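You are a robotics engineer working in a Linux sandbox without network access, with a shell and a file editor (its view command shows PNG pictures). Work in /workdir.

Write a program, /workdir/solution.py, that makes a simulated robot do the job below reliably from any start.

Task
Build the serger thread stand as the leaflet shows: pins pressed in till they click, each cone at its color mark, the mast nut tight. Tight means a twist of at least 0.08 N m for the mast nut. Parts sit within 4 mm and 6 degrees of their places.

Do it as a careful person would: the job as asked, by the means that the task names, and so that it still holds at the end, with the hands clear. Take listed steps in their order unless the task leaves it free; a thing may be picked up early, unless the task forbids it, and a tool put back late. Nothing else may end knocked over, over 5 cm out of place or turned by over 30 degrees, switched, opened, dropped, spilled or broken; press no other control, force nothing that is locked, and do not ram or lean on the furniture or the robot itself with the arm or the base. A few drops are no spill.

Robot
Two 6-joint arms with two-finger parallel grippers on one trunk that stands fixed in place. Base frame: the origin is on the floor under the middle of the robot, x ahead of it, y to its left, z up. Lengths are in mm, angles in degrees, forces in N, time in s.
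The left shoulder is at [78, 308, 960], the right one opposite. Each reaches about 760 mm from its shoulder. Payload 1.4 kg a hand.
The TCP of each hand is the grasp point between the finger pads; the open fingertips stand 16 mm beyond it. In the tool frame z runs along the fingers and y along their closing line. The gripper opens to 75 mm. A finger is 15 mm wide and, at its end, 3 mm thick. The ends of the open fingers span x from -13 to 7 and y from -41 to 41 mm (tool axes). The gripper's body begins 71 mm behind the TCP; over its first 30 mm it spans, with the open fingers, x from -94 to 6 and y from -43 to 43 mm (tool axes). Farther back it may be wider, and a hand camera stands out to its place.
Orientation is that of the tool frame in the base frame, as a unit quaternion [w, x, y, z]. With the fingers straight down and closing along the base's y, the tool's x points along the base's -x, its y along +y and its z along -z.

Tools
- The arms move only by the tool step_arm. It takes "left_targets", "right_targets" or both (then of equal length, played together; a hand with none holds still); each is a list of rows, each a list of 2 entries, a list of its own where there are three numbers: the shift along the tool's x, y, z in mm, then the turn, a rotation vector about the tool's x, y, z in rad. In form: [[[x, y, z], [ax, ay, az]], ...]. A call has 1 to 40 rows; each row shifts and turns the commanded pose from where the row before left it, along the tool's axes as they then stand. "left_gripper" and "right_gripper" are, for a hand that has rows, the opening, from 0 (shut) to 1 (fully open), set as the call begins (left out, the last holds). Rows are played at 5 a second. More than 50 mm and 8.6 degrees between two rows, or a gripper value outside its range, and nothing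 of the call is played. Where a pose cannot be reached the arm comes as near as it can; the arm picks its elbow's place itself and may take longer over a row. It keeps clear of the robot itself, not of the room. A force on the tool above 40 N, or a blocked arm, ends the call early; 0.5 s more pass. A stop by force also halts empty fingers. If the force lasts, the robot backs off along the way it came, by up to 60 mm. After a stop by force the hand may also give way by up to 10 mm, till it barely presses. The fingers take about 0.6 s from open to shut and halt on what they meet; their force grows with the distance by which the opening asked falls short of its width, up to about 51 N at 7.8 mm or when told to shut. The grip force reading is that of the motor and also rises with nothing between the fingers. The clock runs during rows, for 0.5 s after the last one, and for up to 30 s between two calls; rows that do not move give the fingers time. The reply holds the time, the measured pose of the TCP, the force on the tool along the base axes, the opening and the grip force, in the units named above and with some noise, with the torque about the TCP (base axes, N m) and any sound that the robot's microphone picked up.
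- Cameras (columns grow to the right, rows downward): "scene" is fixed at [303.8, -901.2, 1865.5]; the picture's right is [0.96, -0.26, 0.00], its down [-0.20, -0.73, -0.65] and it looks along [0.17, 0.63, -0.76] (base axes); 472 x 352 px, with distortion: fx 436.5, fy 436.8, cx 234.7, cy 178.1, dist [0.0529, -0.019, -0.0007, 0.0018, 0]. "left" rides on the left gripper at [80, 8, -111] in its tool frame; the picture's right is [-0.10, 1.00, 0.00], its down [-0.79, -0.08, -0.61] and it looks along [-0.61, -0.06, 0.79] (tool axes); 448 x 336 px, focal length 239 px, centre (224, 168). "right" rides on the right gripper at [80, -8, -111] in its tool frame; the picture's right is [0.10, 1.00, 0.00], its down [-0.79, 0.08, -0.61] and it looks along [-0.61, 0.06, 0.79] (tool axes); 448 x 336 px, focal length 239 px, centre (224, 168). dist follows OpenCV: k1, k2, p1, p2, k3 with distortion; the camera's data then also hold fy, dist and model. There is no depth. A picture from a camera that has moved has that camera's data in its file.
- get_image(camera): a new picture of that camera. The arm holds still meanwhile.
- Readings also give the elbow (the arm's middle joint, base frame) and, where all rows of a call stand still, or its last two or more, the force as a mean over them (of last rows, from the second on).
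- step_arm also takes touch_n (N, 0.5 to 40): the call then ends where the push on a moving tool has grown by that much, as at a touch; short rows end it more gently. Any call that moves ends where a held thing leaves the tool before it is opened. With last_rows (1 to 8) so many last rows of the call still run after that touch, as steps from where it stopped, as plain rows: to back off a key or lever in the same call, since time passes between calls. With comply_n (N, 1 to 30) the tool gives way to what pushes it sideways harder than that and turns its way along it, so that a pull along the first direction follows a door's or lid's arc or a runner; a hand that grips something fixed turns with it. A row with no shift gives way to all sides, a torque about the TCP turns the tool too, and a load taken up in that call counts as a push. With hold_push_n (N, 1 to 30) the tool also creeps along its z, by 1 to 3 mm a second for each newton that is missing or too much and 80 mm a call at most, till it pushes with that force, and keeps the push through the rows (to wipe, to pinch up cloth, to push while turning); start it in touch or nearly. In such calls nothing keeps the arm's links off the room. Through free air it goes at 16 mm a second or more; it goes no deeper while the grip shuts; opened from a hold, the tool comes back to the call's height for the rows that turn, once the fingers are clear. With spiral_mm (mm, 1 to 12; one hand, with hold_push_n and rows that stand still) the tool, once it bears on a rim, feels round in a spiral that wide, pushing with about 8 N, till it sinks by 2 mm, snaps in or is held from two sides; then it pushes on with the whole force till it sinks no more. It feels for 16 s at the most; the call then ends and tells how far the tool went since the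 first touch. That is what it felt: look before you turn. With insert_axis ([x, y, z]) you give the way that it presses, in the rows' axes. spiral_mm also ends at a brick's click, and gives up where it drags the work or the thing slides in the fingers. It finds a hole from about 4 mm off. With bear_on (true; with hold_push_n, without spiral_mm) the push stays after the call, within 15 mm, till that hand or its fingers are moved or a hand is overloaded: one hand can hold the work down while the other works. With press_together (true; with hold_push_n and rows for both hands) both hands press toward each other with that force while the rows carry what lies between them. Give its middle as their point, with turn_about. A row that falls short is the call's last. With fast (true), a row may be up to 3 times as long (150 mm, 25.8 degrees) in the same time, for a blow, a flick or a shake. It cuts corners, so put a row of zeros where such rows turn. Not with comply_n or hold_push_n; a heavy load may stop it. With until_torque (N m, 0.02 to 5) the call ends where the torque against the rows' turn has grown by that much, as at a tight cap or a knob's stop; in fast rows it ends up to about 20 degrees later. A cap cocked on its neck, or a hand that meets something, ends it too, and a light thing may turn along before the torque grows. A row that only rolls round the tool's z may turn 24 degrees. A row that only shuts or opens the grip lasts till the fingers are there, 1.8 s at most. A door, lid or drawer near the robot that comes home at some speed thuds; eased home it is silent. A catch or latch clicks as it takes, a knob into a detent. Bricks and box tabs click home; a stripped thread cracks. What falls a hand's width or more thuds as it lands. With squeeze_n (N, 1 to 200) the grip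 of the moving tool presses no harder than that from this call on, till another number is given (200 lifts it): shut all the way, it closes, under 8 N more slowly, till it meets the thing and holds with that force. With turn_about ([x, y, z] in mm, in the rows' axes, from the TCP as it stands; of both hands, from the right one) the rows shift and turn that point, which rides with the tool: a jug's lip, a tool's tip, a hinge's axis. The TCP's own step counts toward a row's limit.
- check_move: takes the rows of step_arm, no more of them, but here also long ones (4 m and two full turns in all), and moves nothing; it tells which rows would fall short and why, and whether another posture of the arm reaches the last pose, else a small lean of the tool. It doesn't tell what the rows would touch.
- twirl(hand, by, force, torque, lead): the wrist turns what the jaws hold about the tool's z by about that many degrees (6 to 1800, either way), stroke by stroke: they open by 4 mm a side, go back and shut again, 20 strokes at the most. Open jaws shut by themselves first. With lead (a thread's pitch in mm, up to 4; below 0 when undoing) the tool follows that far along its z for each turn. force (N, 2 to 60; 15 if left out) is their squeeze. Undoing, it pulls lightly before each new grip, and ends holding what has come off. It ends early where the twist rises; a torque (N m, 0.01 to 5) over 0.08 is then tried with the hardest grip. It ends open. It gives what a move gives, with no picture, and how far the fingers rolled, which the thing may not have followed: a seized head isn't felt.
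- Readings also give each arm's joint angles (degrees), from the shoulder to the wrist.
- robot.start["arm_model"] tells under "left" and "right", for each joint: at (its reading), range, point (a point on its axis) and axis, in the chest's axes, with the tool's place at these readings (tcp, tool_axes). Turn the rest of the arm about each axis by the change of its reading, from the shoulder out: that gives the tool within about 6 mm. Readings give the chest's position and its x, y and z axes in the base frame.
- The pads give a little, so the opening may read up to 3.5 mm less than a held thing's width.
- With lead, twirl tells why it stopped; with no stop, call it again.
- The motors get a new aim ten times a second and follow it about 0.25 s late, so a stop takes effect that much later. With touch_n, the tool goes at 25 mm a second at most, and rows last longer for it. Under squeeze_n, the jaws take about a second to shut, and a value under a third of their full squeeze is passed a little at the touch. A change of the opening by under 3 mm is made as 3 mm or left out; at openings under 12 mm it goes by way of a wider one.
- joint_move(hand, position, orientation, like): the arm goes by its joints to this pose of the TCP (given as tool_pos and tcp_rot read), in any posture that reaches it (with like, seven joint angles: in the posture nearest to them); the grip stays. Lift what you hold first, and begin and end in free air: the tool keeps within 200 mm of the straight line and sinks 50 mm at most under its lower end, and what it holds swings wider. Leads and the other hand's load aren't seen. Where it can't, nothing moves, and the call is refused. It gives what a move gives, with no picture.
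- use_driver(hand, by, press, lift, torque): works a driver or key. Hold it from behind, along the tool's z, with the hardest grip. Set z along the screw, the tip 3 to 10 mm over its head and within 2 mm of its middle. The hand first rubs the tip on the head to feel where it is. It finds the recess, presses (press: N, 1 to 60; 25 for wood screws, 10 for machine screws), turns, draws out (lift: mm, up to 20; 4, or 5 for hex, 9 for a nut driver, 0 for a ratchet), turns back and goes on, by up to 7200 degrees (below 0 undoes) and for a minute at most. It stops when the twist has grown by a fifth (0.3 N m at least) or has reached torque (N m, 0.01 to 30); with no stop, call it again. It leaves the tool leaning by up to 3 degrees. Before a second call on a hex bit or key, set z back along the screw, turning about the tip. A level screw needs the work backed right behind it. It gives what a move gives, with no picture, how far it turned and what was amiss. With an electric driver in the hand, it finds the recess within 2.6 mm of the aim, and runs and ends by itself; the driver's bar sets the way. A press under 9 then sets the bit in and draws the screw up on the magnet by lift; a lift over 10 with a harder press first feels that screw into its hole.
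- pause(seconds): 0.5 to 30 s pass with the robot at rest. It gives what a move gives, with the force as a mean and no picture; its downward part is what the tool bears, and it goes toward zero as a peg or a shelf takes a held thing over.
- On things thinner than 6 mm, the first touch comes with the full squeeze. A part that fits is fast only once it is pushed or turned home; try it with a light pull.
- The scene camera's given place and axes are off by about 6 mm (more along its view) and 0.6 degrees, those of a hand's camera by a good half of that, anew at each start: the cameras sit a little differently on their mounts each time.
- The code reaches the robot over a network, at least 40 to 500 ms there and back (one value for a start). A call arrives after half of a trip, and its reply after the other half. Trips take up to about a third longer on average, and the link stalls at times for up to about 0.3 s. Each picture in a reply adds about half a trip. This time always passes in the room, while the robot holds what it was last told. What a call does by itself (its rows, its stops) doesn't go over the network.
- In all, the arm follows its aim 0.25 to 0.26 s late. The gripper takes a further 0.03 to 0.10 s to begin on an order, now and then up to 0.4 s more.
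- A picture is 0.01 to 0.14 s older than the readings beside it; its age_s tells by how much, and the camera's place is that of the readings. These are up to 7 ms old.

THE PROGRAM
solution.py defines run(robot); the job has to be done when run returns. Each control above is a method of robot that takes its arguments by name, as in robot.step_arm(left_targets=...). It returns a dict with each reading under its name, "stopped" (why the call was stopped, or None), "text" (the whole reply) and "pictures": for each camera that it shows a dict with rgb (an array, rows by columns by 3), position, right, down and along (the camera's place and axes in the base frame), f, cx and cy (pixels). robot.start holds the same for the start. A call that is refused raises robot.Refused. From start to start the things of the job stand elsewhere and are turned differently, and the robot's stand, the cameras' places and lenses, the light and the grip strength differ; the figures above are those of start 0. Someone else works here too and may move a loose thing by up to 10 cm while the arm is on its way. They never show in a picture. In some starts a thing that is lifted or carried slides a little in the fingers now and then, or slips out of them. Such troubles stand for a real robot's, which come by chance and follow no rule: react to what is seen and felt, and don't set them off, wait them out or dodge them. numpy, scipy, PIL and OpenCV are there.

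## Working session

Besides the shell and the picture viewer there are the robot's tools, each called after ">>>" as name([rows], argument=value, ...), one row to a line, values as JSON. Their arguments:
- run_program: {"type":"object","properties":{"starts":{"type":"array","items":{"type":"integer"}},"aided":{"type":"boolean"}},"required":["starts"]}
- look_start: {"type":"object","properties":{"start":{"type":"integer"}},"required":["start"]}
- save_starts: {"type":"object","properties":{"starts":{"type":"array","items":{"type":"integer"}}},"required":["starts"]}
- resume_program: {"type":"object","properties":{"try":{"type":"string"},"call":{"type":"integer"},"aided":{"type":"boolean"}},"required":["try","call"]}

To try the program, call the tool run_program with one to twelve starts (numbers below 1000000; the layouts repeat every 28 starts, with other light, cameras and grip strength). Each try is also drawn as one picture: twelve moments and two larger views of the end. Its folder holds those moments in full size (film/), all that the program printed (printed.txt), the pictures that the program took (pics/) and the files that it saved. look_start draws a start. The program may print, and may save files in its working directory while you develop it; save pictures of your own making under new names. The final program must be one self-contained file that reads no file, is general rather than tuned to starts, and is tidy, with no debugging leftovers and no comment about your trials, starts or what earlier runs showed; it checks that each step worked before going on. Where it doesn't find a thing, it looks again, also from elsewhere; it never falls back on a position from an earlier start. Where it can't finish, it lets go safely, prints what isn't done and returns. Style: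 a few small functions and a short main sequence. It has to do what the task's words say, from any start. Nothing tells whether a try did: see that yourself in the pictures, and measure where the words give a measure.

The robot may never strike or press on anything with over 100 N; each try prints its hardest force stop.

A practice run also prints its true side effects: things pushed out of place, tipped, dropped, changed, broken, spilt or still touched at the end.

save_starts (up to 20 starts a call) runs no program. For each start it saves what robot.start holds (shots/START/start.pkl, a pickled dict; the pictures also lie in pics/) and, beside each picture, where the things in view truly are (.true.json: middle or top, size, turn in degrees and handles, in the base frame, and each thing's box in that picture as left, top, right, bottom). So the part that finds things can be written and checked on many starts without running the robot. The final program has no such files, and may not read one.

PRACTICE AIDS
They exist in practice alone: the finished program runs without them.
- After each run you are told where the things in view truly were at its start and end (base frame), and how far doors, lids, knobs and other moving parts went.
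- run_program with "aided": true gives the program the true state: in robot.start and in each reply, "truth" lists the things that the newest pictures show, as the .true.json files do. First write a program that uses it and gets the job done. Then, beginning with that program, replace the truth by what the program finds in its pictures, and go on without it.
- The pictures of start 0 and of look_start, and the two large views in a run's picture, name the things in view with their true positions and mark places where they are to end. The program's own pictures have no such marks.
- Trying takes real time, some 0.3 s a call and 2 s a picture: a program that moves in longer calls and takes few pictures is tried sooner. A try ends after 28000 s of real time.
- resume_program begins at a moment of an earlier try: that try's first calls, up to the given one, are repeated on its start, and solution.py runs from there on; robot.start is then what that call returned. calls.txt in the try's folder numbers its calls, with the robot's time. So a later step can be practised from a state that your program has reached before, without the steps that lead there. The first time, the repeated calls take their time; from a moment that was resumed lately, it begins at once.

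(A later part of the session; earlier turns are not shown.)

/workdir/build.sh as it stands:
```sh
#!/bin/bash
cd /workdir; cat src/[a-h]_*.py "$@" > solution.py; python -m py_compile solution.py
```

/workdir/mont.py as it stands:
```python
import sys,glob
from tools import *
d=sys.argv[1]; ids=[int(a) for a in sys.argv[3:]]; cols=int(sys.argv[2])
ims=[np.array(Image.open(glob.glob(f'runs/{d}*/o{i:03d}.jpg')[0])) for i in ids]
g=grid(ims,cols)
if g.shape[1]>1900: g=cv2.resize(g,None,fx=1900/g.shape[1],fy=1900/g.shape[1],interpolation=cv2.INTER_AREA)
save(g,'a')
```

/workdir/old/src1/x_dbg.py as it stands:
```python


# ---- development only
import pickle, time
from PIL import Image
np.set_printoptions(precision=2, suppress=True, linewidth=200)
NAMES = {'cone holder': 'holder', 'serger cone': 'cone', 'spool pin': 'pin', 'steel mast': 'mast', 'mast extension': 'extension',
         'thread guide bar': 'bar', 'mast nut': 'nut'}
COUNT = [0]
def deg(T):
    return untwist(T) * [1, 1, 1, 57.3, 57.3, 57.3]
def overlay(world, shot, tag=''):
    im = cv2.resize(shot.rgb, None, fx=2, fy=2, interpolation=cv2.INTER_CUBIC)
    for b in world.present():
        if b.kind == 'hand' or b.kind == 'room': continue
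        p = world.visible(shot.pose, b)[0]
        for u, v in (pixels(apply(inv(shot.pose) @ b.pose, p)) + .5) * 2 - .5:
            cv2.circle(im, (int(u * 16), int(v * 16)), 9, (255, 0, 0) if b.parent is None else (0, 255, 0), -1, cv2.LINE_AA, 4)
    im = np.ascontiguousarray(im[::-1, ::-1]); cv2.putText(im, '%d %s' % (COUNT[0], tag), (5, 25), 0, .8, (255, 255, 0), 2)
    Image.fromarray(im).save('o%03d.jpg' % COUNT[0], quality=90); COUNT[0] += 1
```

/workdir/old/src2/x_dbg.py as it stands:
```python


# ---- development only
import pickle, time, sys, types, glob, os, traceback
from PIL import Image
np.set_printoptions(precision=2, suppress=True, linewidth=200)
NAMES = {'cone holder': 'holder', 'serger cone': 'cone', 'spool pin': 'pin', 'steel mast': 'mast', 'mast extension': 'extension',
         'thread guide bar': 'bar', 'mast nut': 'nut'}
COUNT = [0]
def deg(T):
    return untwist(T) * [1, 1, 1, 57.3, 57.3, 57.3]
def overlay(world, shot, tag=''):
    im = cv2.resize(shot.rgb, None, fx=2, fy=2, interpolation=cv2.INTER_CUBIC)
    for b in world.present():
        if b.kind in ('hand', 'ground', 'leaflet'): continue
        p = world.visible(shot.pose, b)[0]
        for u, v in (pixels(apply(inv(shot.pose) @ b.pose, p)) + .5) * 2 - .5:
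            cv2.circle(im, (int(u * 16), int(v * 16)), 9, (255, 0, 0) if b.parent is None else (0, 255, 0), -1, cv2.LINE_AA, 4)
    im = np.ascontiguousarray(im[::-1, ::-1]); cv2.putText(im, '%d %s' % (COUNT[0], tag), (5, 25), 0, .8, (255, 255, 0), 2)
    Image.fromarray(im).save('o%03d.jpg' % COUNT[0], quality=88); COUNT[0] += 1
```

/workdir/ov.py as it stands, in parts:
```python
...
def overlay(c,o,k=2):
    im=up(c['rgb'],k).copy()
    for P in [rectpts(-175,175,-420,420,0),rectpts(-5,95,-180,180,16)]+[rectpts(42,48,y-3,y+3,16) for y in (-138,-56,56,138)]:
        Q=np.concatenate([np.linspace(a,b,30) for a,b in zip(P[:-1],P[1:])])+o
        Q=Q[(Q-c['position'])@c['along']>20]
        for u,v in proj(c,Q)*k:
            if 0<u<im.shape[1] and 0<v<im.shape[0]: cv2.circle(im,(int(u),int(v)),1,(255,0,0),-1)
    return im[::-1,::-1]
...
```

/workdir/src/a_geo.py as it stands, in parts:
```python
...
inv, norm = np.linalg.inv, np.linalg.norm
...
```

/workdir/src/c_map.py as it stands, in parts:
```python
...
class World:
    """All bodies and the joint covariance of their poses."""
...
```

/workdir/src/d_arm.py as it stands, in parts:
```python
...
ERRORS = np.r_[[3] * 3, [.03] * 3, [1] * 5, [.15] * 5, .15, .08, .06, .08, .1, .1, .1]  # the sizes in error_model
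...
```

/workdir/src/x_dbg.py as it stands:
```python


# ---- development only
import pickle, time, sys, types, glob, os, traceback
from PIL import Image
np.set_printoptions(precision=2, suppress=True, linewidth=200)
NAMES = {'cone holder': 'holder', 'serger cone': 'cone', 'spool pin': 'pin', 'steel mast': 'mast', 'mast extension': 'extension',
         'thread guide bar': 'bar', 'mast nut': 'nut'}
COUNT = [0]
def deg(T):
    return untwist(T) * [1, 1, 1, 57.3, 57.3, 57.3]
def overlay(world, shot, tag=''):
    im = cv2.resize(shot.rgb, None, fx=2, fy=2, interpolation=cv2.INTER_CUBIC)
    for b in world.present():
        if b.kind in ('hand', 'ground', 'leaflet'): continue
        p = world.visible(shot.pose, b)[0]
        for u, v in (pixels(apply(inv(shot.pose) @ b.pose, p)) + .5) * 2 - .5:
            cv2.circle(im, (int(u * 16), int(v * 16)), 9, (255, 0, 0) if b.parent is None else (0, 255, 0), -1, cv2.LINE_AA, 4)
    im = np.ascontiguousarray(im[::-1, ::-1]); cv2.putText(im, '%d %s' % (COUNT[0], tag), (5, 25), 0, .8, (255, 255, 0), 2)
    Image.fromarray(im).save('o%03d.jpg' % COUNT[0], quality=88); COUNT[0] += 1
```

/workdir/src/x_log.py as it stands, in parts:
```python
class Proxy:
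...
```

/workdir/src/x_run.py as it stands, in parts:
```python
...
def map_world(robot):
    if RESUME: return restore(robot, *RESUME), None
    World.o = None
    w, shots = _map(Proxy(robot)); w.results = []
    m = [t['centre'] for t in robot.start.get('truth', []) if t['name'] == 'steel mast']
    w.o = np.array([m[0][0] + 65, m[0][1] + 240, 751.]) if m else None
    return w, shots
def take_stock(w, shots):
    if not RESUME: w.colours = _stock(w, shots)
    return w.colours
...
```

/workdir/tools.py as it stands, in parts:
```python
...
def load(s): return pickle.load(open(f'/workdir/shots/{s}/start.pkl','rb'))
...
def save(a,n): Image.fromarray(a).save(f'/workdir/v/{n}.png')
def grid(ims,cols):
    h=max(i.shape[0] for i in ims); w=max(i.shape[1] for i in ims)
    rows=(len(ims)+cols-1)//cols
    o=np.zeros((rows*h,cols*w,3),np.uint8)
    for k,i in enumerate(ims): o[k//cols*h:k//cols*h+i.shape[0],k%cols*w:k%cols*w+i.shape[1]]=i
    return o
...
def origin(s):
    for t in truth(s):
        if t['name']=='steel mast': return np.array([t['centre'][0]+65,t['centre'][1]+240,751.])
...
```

View /workdir/v/a.png

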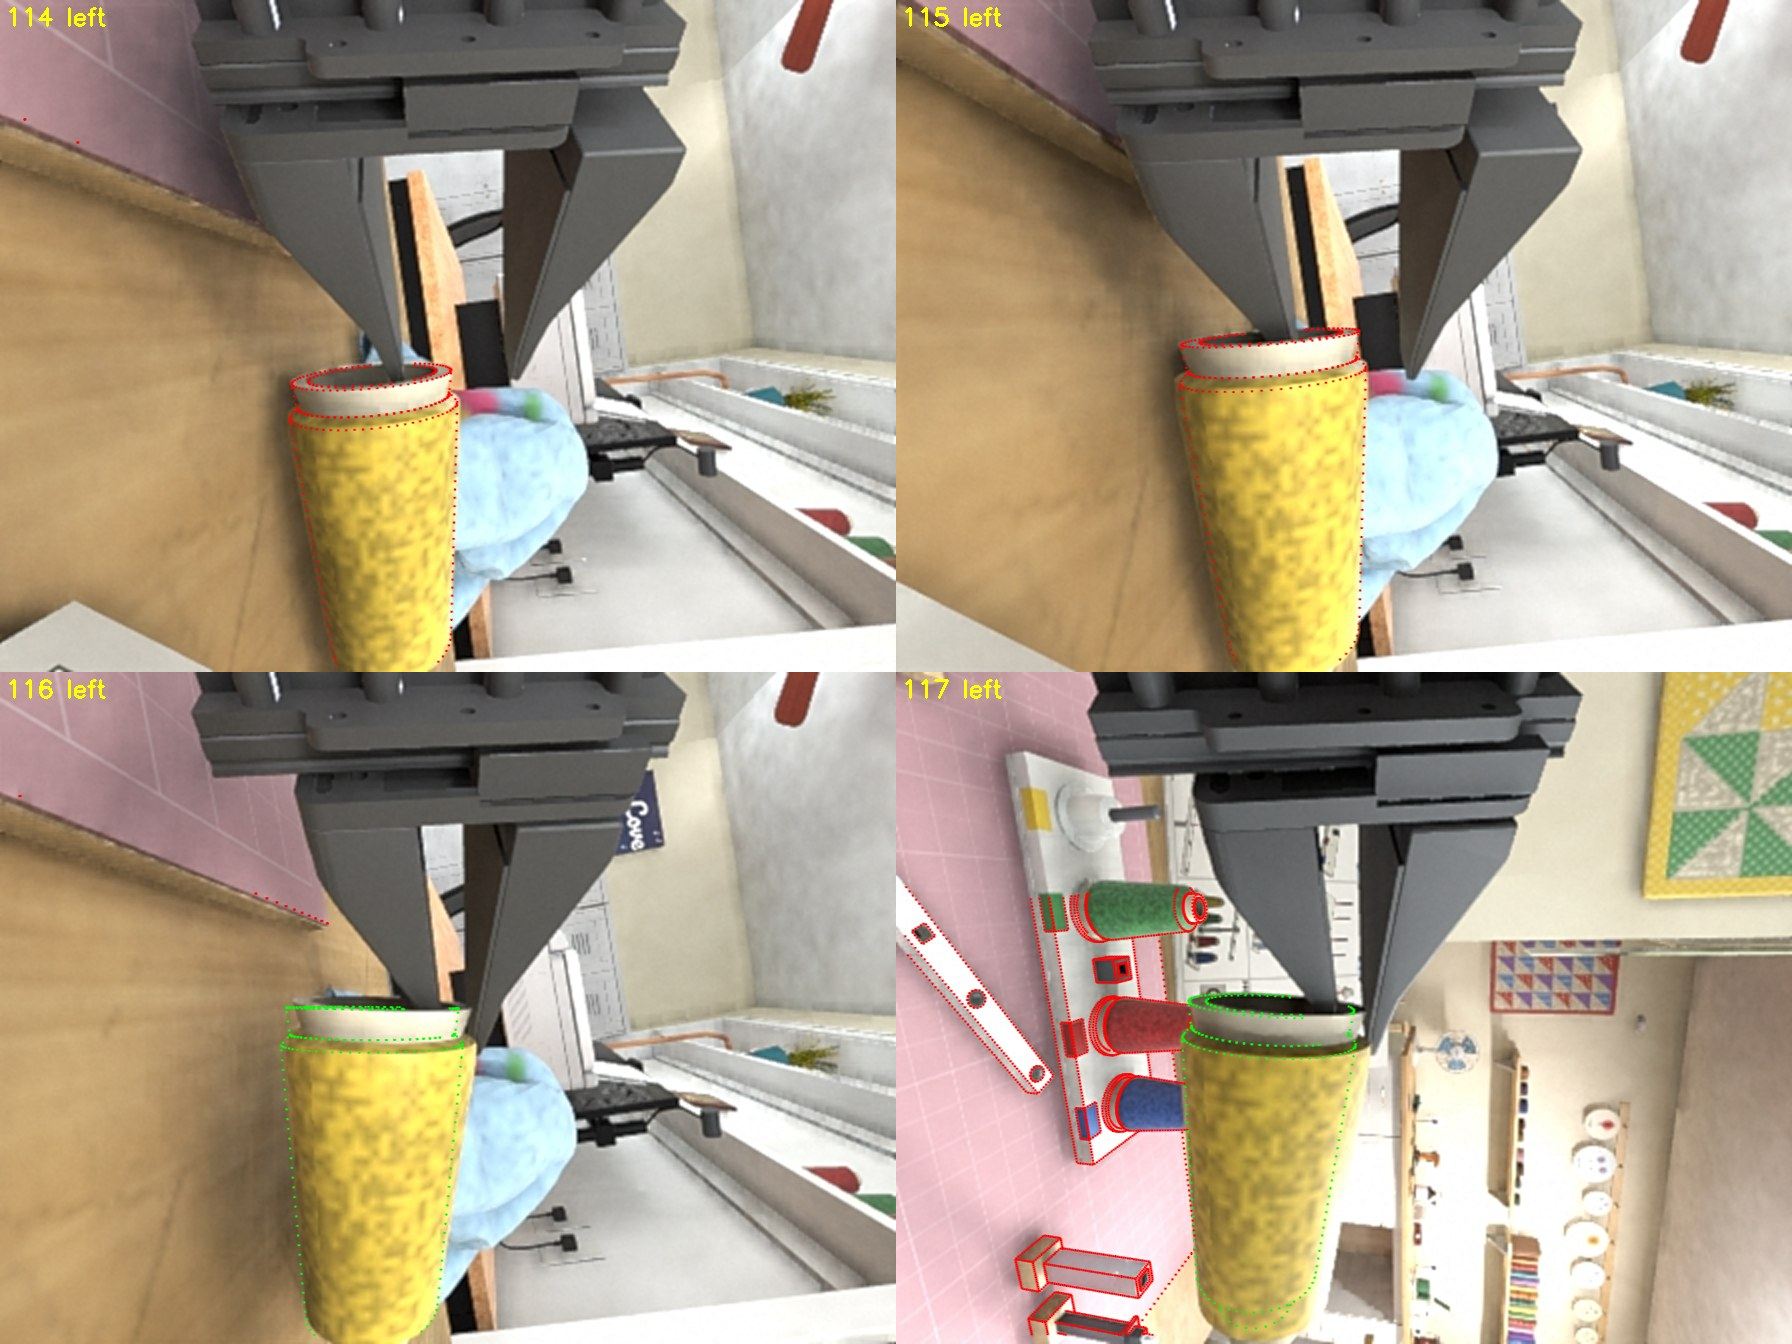

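```bash
cd /workdir && python mont.py 032_start132 2 19 20 25 31; sed -n 1,33p runs/032_start132/printed.txt | cut -c1-200
```

```text
   afresh True
   afresh True
  look 0 #7 left tool [-8.6  -9.68 -4.78  1.06  1.27  0.55] mat 0.35 racks 0.51 base 0.52 socket 0.03 | low pin m0.24 s52 e0.6 | low pin m0.10 s18 e0.1 | low mast m0.18 s23 e0.1
  look 1 #10 left tool [ 2.86  2.83  1.31 -0.52  0.16  0.38] mat 0.74 racks 0.58 base 0.37 | low pin m0.18 s58 e0.8 | low pin m0.26 s54 e0.6 | low pin m0.31 s51 e0.2 | low pin m0.20 s50 e0.2
   afresh True
  look 2 #13 left tool [22.   12.62 -0.15  1.72  0.35 -1.38] mat 0.67 racks 0.84 base 0.92
  look 3 #16 left tool [ 4.09  4.57  4.11 -1.71  0.44  0.53] mat 0.45 base 0.94
  look 4 #19 left tool [ 0.27  3.39  0.05 -1.12 -0.28  0.15] mat 0.14 racks 0.50 base 0.53
  look 5 #24 right tool [-11.52  -7.73  -3.05   0.8   -1.23   0.15] mat 0.85 racks 0.60 base 0.87 socket 0.68
  look 6 #27 right tool [ 1.35 -3.55 -0.67  0.45  0.16  0.16] mat 0.75 racks 0.70 base 0.69
  look 7 #30 right tool [ 0.57  0.36  0.28 -0.01  0.07 -0.01] mat 0.26
  look 8 #33 right tool [ 4.17 -0.12  0.75 -0.12  0.59  0.03] mat 0.60 base 0.91
  look 9 #36 right tool [ 4.04 -2.22 -0.08 -0.37  0.55 -0.04] mat 0.38 racks 0.70 base 0.03
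  look 10 #39 right tool [ 0.78  0.89  0.32 -0.32 -0.1   0.05] mat 0.95 racks 0.57 base 0.90
 locate cone red True [0.74 0.72 0.72] [144. 230.  54.] axis [-0.02  0.02  1.  ] e3.0
 locate cone green False [0.58 0.52 0.36] [  9. 345.  53.] axis [-0.02  0.01  1.  ] e1.6
 locate cone blue True [0.65 0.3  0.29] [ 49. 274.  52.] axis [-0.01  0.02  1.  ] e2.9
 locate cone yellow True [0.71 0.7  0.42] [141. 313.  53.] axis [-0.    0.01  1.  ] e2.5
 locate bar white True [1.09 1.08 1.05] [-69.   2.   6.] axis [-0.  0.  1.] e2.0
 locate holder white True [1.08 1.06 1.  ] [  15. -254.   17.] axis [0.01 0.01 1.  ] e0.7
 locate holder white True [1.09 1.05 1.  ] [-139. -298.   17.] axis [-0.    0.01  1.  ] e0.8
 locate holder white True [1.01 0.94 0.93] [ 105. -254.   17.] axis [ 0. -0.  1.] e1.0
 locate holder white True [0.95 0.9  0.79] [ 142. -149.   16.] axis [0.03 0.01 1.  ] e3.1
 locate nut dark True [1.05 0.95 0.92] [ -92. -428.    5.] axis [-0.34  0.06  0.94] e1.8
 marks ['red', 'green', 'blue', 'yellow']
CHECKPOINT 39 step 1 t 42.4
  look 11 #44 left tool [-7.51  8.61  3.78  0.12 -0.08 -0.27] mat 0.82 racks 0.72 base 0.87
  look 12 #47 left tool [ 1.81 -3.1  -2.41 -0.13 -0.12  0.11] mat 0.98 racks 0.83 base 0.96
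   afresh True
  look 13 #50 left tool [-0.52 -8.25 10.27 -0.63 -0.42  0.75] mat 0.89 racks 0.89 base 0.96
  look 14 #53 left tool [-16.4   -3.66 -10.43   1.57  -0.85  -0.93] mat 0.80 racks 0.98
 locate cone green True [0.94 0.94 0.94] [ 10. 346.  53.] axis [-0.01 -0.01  1.  ] e1.4
 fetch pin [-70. 273.   2.] score 0.84 left at [ 0.  0. 74.] dir [ 0.81  0.   -0.59] w 11 ->  
```

View /workdir/v/a.png

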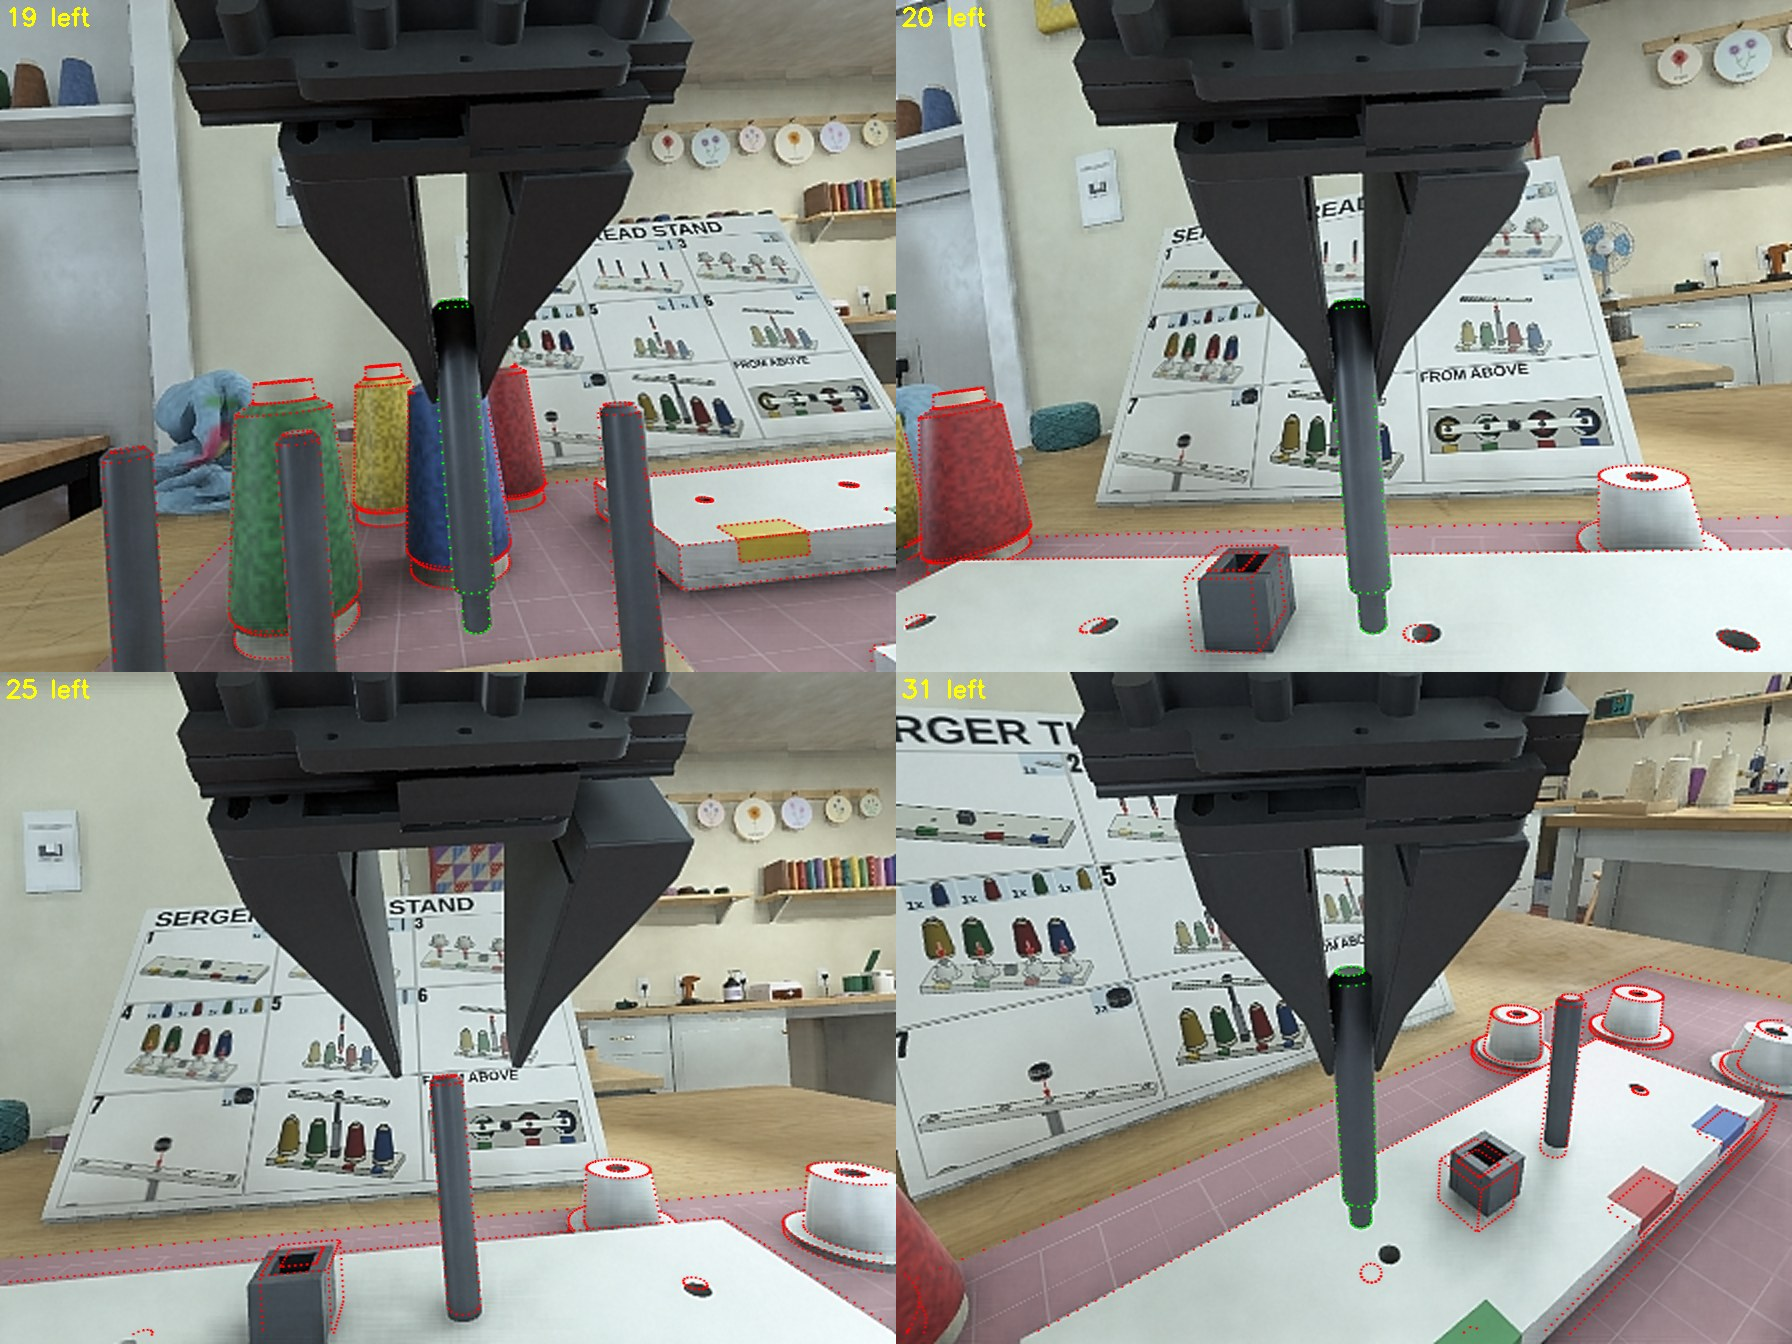

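```bash
cd /workdir && ls runs/032_start132/pics | head -12; cat runs/032_start132/pics/000_left.json; echo; cat tools.py | head -40; ls *.py; python mont.py 032_start132 2 0 1 2 4
```

```text
000_left.json
000_left.png
000_right.json
000_right.png
000_scene.json
000_scene.png
008_left.json
008_left.png
011_left.json
011_left.png
015_left.json
015_left.png
{"position": [203.4, 432.5, 1077.2], "right": [0.1098, 0.994, 0.0072], "down": [0.7904, -0.0916, 0.6056], "along": [0.6025, -0.0608, -0.7957], "f": 239.1, "cx": 224.0, "cy": 168.0, "age_s": 0.042}
import pickle, json, numpy as np, cv2
from PIL import Image
def load(s): return pickle.load(open(f'/workdir/shots/{s}/start.pkl','rb'))
def up(a,k): return cv2.resize(a,None,fx=k,fy=k,interpolation=cv2.INTER_CUBIC)
def save(a,n): Image.fromarray(a).save(f'/workdir/v/{n}.png')
def grid(ims,cols):
    h=max(i.shape[0] for i in ims); w=max(i.shape[1] for i in ims)
    rows=(len(ims)+cols-1)//cols
    o=np.zeros((rows*h,cols*w,3),np.uint8)
    for k,i in enumerate(ims): o[k//cols*h:k//cols*h+i.shape[0],k%cols*w:k%cols*w+i.shape[1]]=i
    return o
def truth(s):
    out={}
    for c in ('scene','left','right'):
        for t in json.load(open(f'/workdir/shots/{s}/pics/000_{c}.true.json'))['things']:
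            out[(t['name'],tuple(t.get('centre',t.get('top'))))]=t
    return [out[k] for k in sorted(out)]
def origin(s):
    for t in truth(s):
        if t['name']=='steel mast': return np.array([t['centre'][0]+65,t['centre'][1]+240,751.])
def proj(c,P):
    d=np.asarray(P,float)-c['position']; z=d@c['along']; x=d@c['right']/z; y=d@c['down']/z
    if c.get('dist') is not None:
        k1,k2,p1,p2,k3=c['dist']; r=x*x+y*y; g=1+k1*r+k2*r*r
        x,y=x*g+2*p1*x*y+p2*(r+2*x*x),y*g+p1*(r+2*y*y)+2*p2*x*y
    return np.stack([c['cx']+c['f']*x,c['cy']+c.get('fy',c['f'])*y],-1)
def rect(c,x0,x1,y0,y1,z,k=1):
    X,Y=np.meshgrid(np.arange(x1,x0,-1/k),np.arange(y1,y0,-1/k),indexing='ij')
    uv=proj(c,np.stack([X,Y,X*0+z],-1)).astype(np.float32)-.5
    return cv2.remap(c['rgb'],uv[...,0],uv[...,1],cv2.INTER_CUBIC)
ba.py
brief.py
crop.py
dry.py
err.py
err2.py
fba.py
kin.py
lib.py
model0.py
mont.py
ov.py
solution.py
stats.py
sub.py
t1.py
t10.py
t11.py
t12.py
t13.py
t14.py
t15.py
t16.py
t17.py
t18.py
t19.py
t2.py
t20.py
t21.py
t22.py
t23.py
t24.py
t25.py
t26.py
t27.py
t28.py
t29.py
t3.py
t30.py
t31.py
t32.py
t4.py
t5.py
t6.py
t7.py
t8.py
t9.py
tools.py
vis.py
```

>>> save_starts(starts=[132,127])

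```text
shots/132: start.pkl, pics/000_scene.true.json, pics/000_right.true.json, pics/000_left.true.json
shots/127: start.pkl, pics/000_scene.true.json, pics/000_right.true.json, pics/000_left.true.json
```

View /workdir/v/a.png

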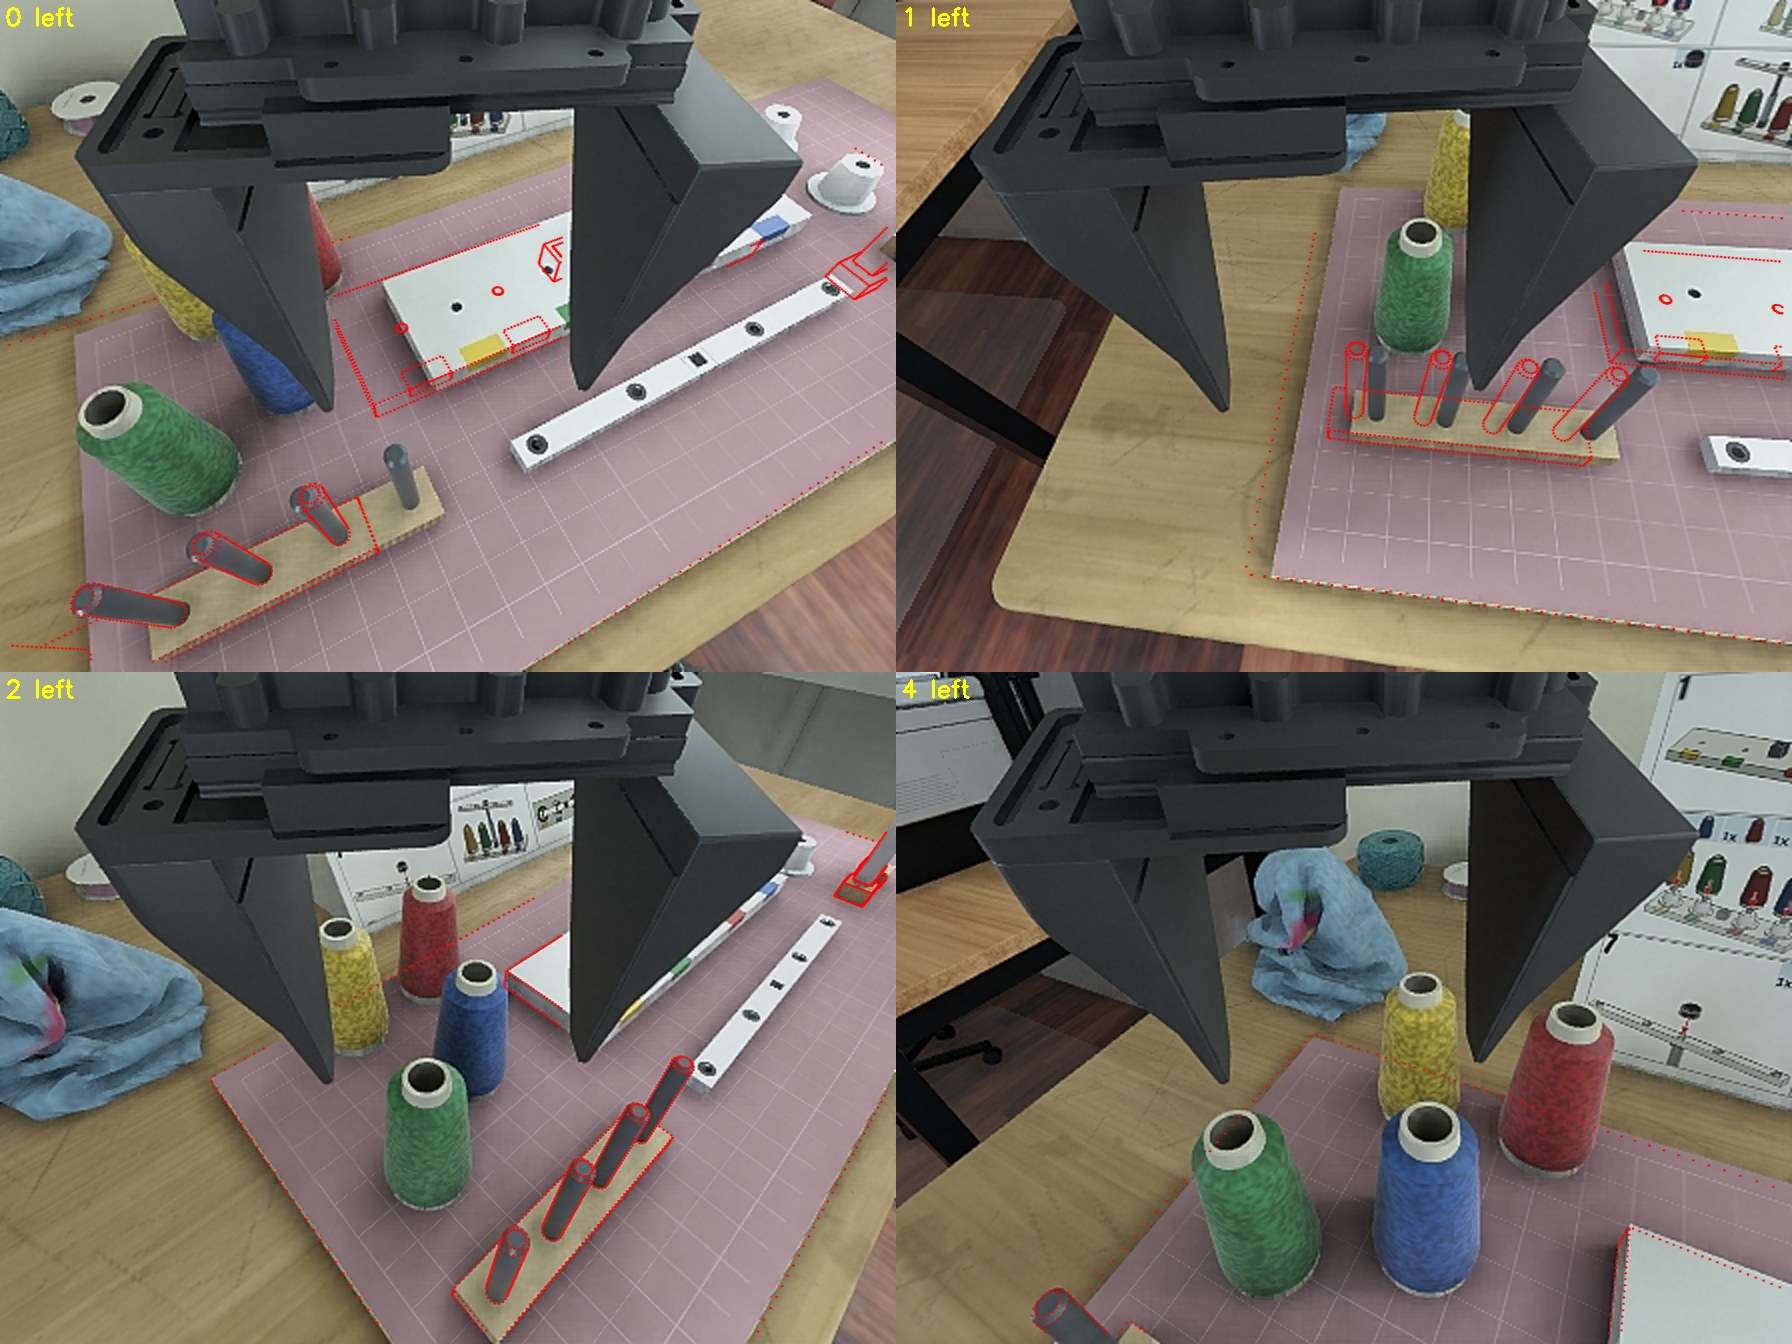

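```bash
cd /workdir && export OMP_NUM_THREADS=1 OPENBLAS_NUM_THREADS=1 && cat > t33.py <<'E'
import lib
from lib import *
s=int(sys.argv[1]); r=types.SimpleNamespace(start=tl.load(s)); o=tl.origin(s)
_mp=lib.mat_pose
def mp(a,sh):
    T=_mp(a,sh); print('mat',deg(T),'true',o); return T
lib.mat_pose=mp
_u=World.update
def u(w,shot,cam,anchors,loose,proof=-10,doubt=0):
    r=_u(w,shot,cam,anchors,loose,proof,doubt); print(r,[(b.kind,round(b.seen),round(b.match,2)) for b in anchors],deg(inv(w.trunk.pose)),cam.parent.error/ERRORS); return r
World.update=u
w,shots=map_world(r)
os.chdir('v')
for sh in shots: overlay(w,sh)
os.chdir('..')
tl.save(tl.grid([np.array(Image.open('v/o%03d.jpg'%k)) for k in range(len(shots))],2),'a')
E
python t33.py 132; ls shots | wc -l
```

```text
True [('fingers', 230, np.float64(0.77))] [0. 0. 0. 0. 0. 0.] [0. 0. 0. 0. 0. 0. 0. 0. 0. 0. 0. 0. 0. 0. 0. 0. 0. 0. 0. 0. 0. 0. 0.]
True [('fingers', 230, np.float64(0.77))] [0. 0. 0. 0. 0. 0.] [0. 0. 0. 0. 0. 0. 0. 0. 0. 0. 0. 0. 0. 0. 0. 0. 0. 0. 0. 0. 0. 0. 0.]
True [('fingers', 221, np.float64(0.72))] [0. 0. 0. 0. 0. 0.] [0. 0. 0. 0. 0. 0. 0. 0. 0. 0. 0. 0. 0. 0. 0. 0. 0. 0. 0. 0. 0. 0. 0.]
True [('fingers', 221, np.float64(0.71))] [0. 0. 0. 0. 0. 0.] [0. 0. 0. 0. 0. 0. 0. 0. 0. 0. 0. 0. 0. 0. 0. 0. 0. 0. 0. 0. 0. 0. 0.]
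mat [530.32  -7.77 751.     0.     0.    -3.  ] true [515. -20. 751.]
True [('mat', 136, np.float64(0.68)), ('racks', 68, np.float64(0.84)), ('base', 58, np.float64(0.96)), ('socket', 16, np.float64(0.81))] [518.51  -2.84 750.42  -0.05  -0.12   0.43] [-0.08 -0.04 -0.19 -0.01  1.53  0.35 -0.31  0.54  0.49  0.78  0.34  0.    0.45  0.35 -0.02 -0.    0.   -0.02  0.03  0.04  0.08  0.03  0.02]
True [('mat', 165, np.float64(0.88)), ('racks', 22, np.float64(0.6)), ('base', 145, np.float64(0.89)), ('socket', 45, np.float64(0.62))] [513.14 -12.11 751.13  -0.09  -0.06  -0.01] [-0.07  0.66  0.27  0.6  -0.31 -0.1   0.81 -0.09  0.47  0.13  0.43  0.   -0.07  0.34 -0.    0.01  0.    0.06 -0.01  0.04  0.01  0.04  0.01]
42
```

View /workdir/v/a.png

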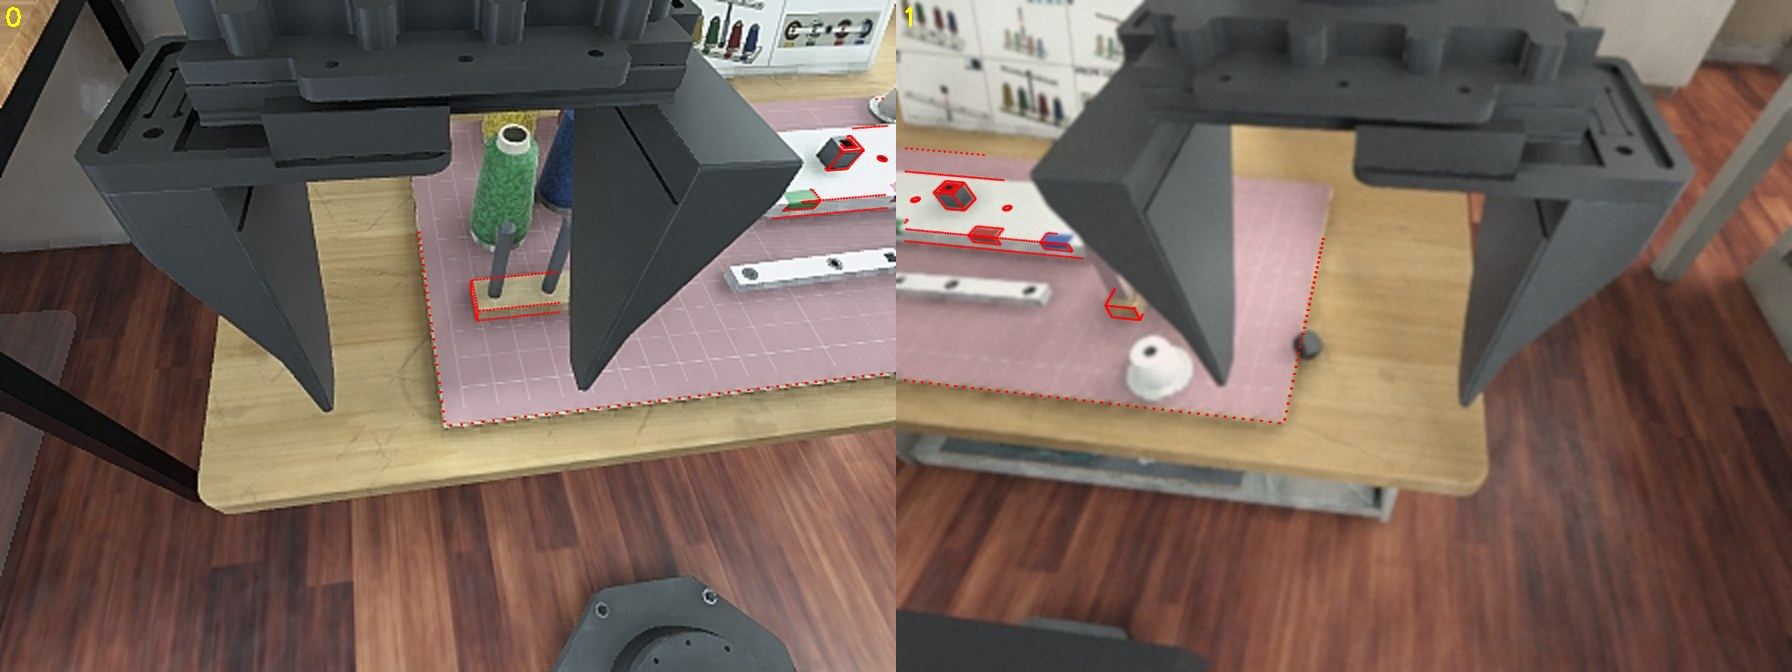

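```bash
cd /workdir && cat src/x_survey.py; cat > src/x_only.py <<'E'

def run(robot):
    World.o = None
    w, shots = map_world(Proxy(robot))
    pickle.dump(robot.start, open('start.pkl', 'wb'))
    m = [t['centre'] for t in robot.start.get('truth', []) if t['name'] == 'steel mast']
    w.o = np.array([m[0][0] + 65, m[0][1] + 240, 751.]) if m else None
    take_stock(w, shots)
    for _ in range(2500): print(end=' ')
E
./build.sh src/x_dbg.py src/x_log.py src/x_only.py
```

```text
def run(robot):
    robot = Proxy(robot); tr = robot.start['truth']
    w, shots = map_world(robot)
    rec = [dict(rgb=s.rgb, pose=s.pose, hands=[(a.pose, a.opening) for a in w.arms], tag='start') for s in shots]
    for xy in RACK: w.parts.append(Body(w, 'pin', shift(*xy, 2), spread(.5, .5)))
    for k, xy in BLOCKS.items(): w.parts.append(Body(w, k, shift(*xy), spread(.5, .5)))
    m = [t for t in tr if t['name'] == 'steel mast'][0]['centre']; o = np.array([m[0] + 65, m[1] + 240, 751.])
    def keep(s, tag):
        if s is None: print('no view', tag)
        else: rec.append(dict(rgb=s.rgb, pose=s.pose, hands=[(a.pose, a.opening) for a in w.arms], tag=tag))
    arm = w.arms[1]; w.arms[0].park()
    for x, y, swing in [(20, -300, 40), (-60, -380, -30)]: keep(view(arm, np.array([x, y, 0.]), swing), 'survey')
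    for t in tr:
        k = NAMES.get(t['name'])
        if k == 'holder': w.parts.append(Body(w, k, shift(*(t['centre'] - o)) @ shift(z=-17), spread(1, 3)))
    nuts = [t for t in tr if t['name'] == 'mast nut']
    for swing, tilt in ((-60, 30), (0, 0), (0, 35), (60, 30)): keep(view(arm, nuts[0]['centre'] - o, swing, tilt, 150, 35), 'nut')
    pickle.dump(rec, open('rec.pkl', 'wb'))
    which = {565: ('mast', (-70, 20)), 465: ('extension', (40, -90)), 415: ('pin', (45, 90)), 515: ('extension', (-90, -60))}[int(o[0])]
    if o[1] == 30 and o[0] == 465: which = ('mast', (30, -100))
    part = [p for p in w.parts if p.kind == which[0]][0]
    here = ratings(part, part.pose, 30); goal = shift(*which[1], 70) @ turn('x', 20)
    a = fetch(part, plan(part, here, ratings(part, goal, 10)))
    a.travel(goal @ best_spin(a, goal, 10) @ inv(part.local)); let_go(a); part.known = False
    a.other.park()
    for swing, tilt in ((-40, 10), (0, 25), (40, 10)): keep(view(a, np.array([*which[1], 0.]), swing, tilt, 300), part.kind)
    pickle.dump(rec, open('rec.pkl', 'wb'))
    for _ in range(2500): print(end=' ')
```

>>> save_starts(starts=[118,136,128,113,116,122])

```text
shots/118: start.pkl, pics/000_scene.true.json, pics/000_right.true.json, pics/000_left.true.json
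shots/136: start.pkl, pics/000_scene.true.json, pics/000_right.true.json, pics/000_left.true.json
shots/128: start.pkl, pics/000_scene.true.json, pics/000_right.true.json, pics/000_left.true.json
shots/113: start.pkl, pics/000_scene.true.json, pics/000_right.true.json, pics/000_left.true.json
shots/116: start.pkl, pics/000_scene.true.json, pics/000_right.true.json, pics/000_left.true.json
shots/122: start.pkl, pics/000_scene.true.json, pics/000_right.true.json, pics/000_left.true.json
```

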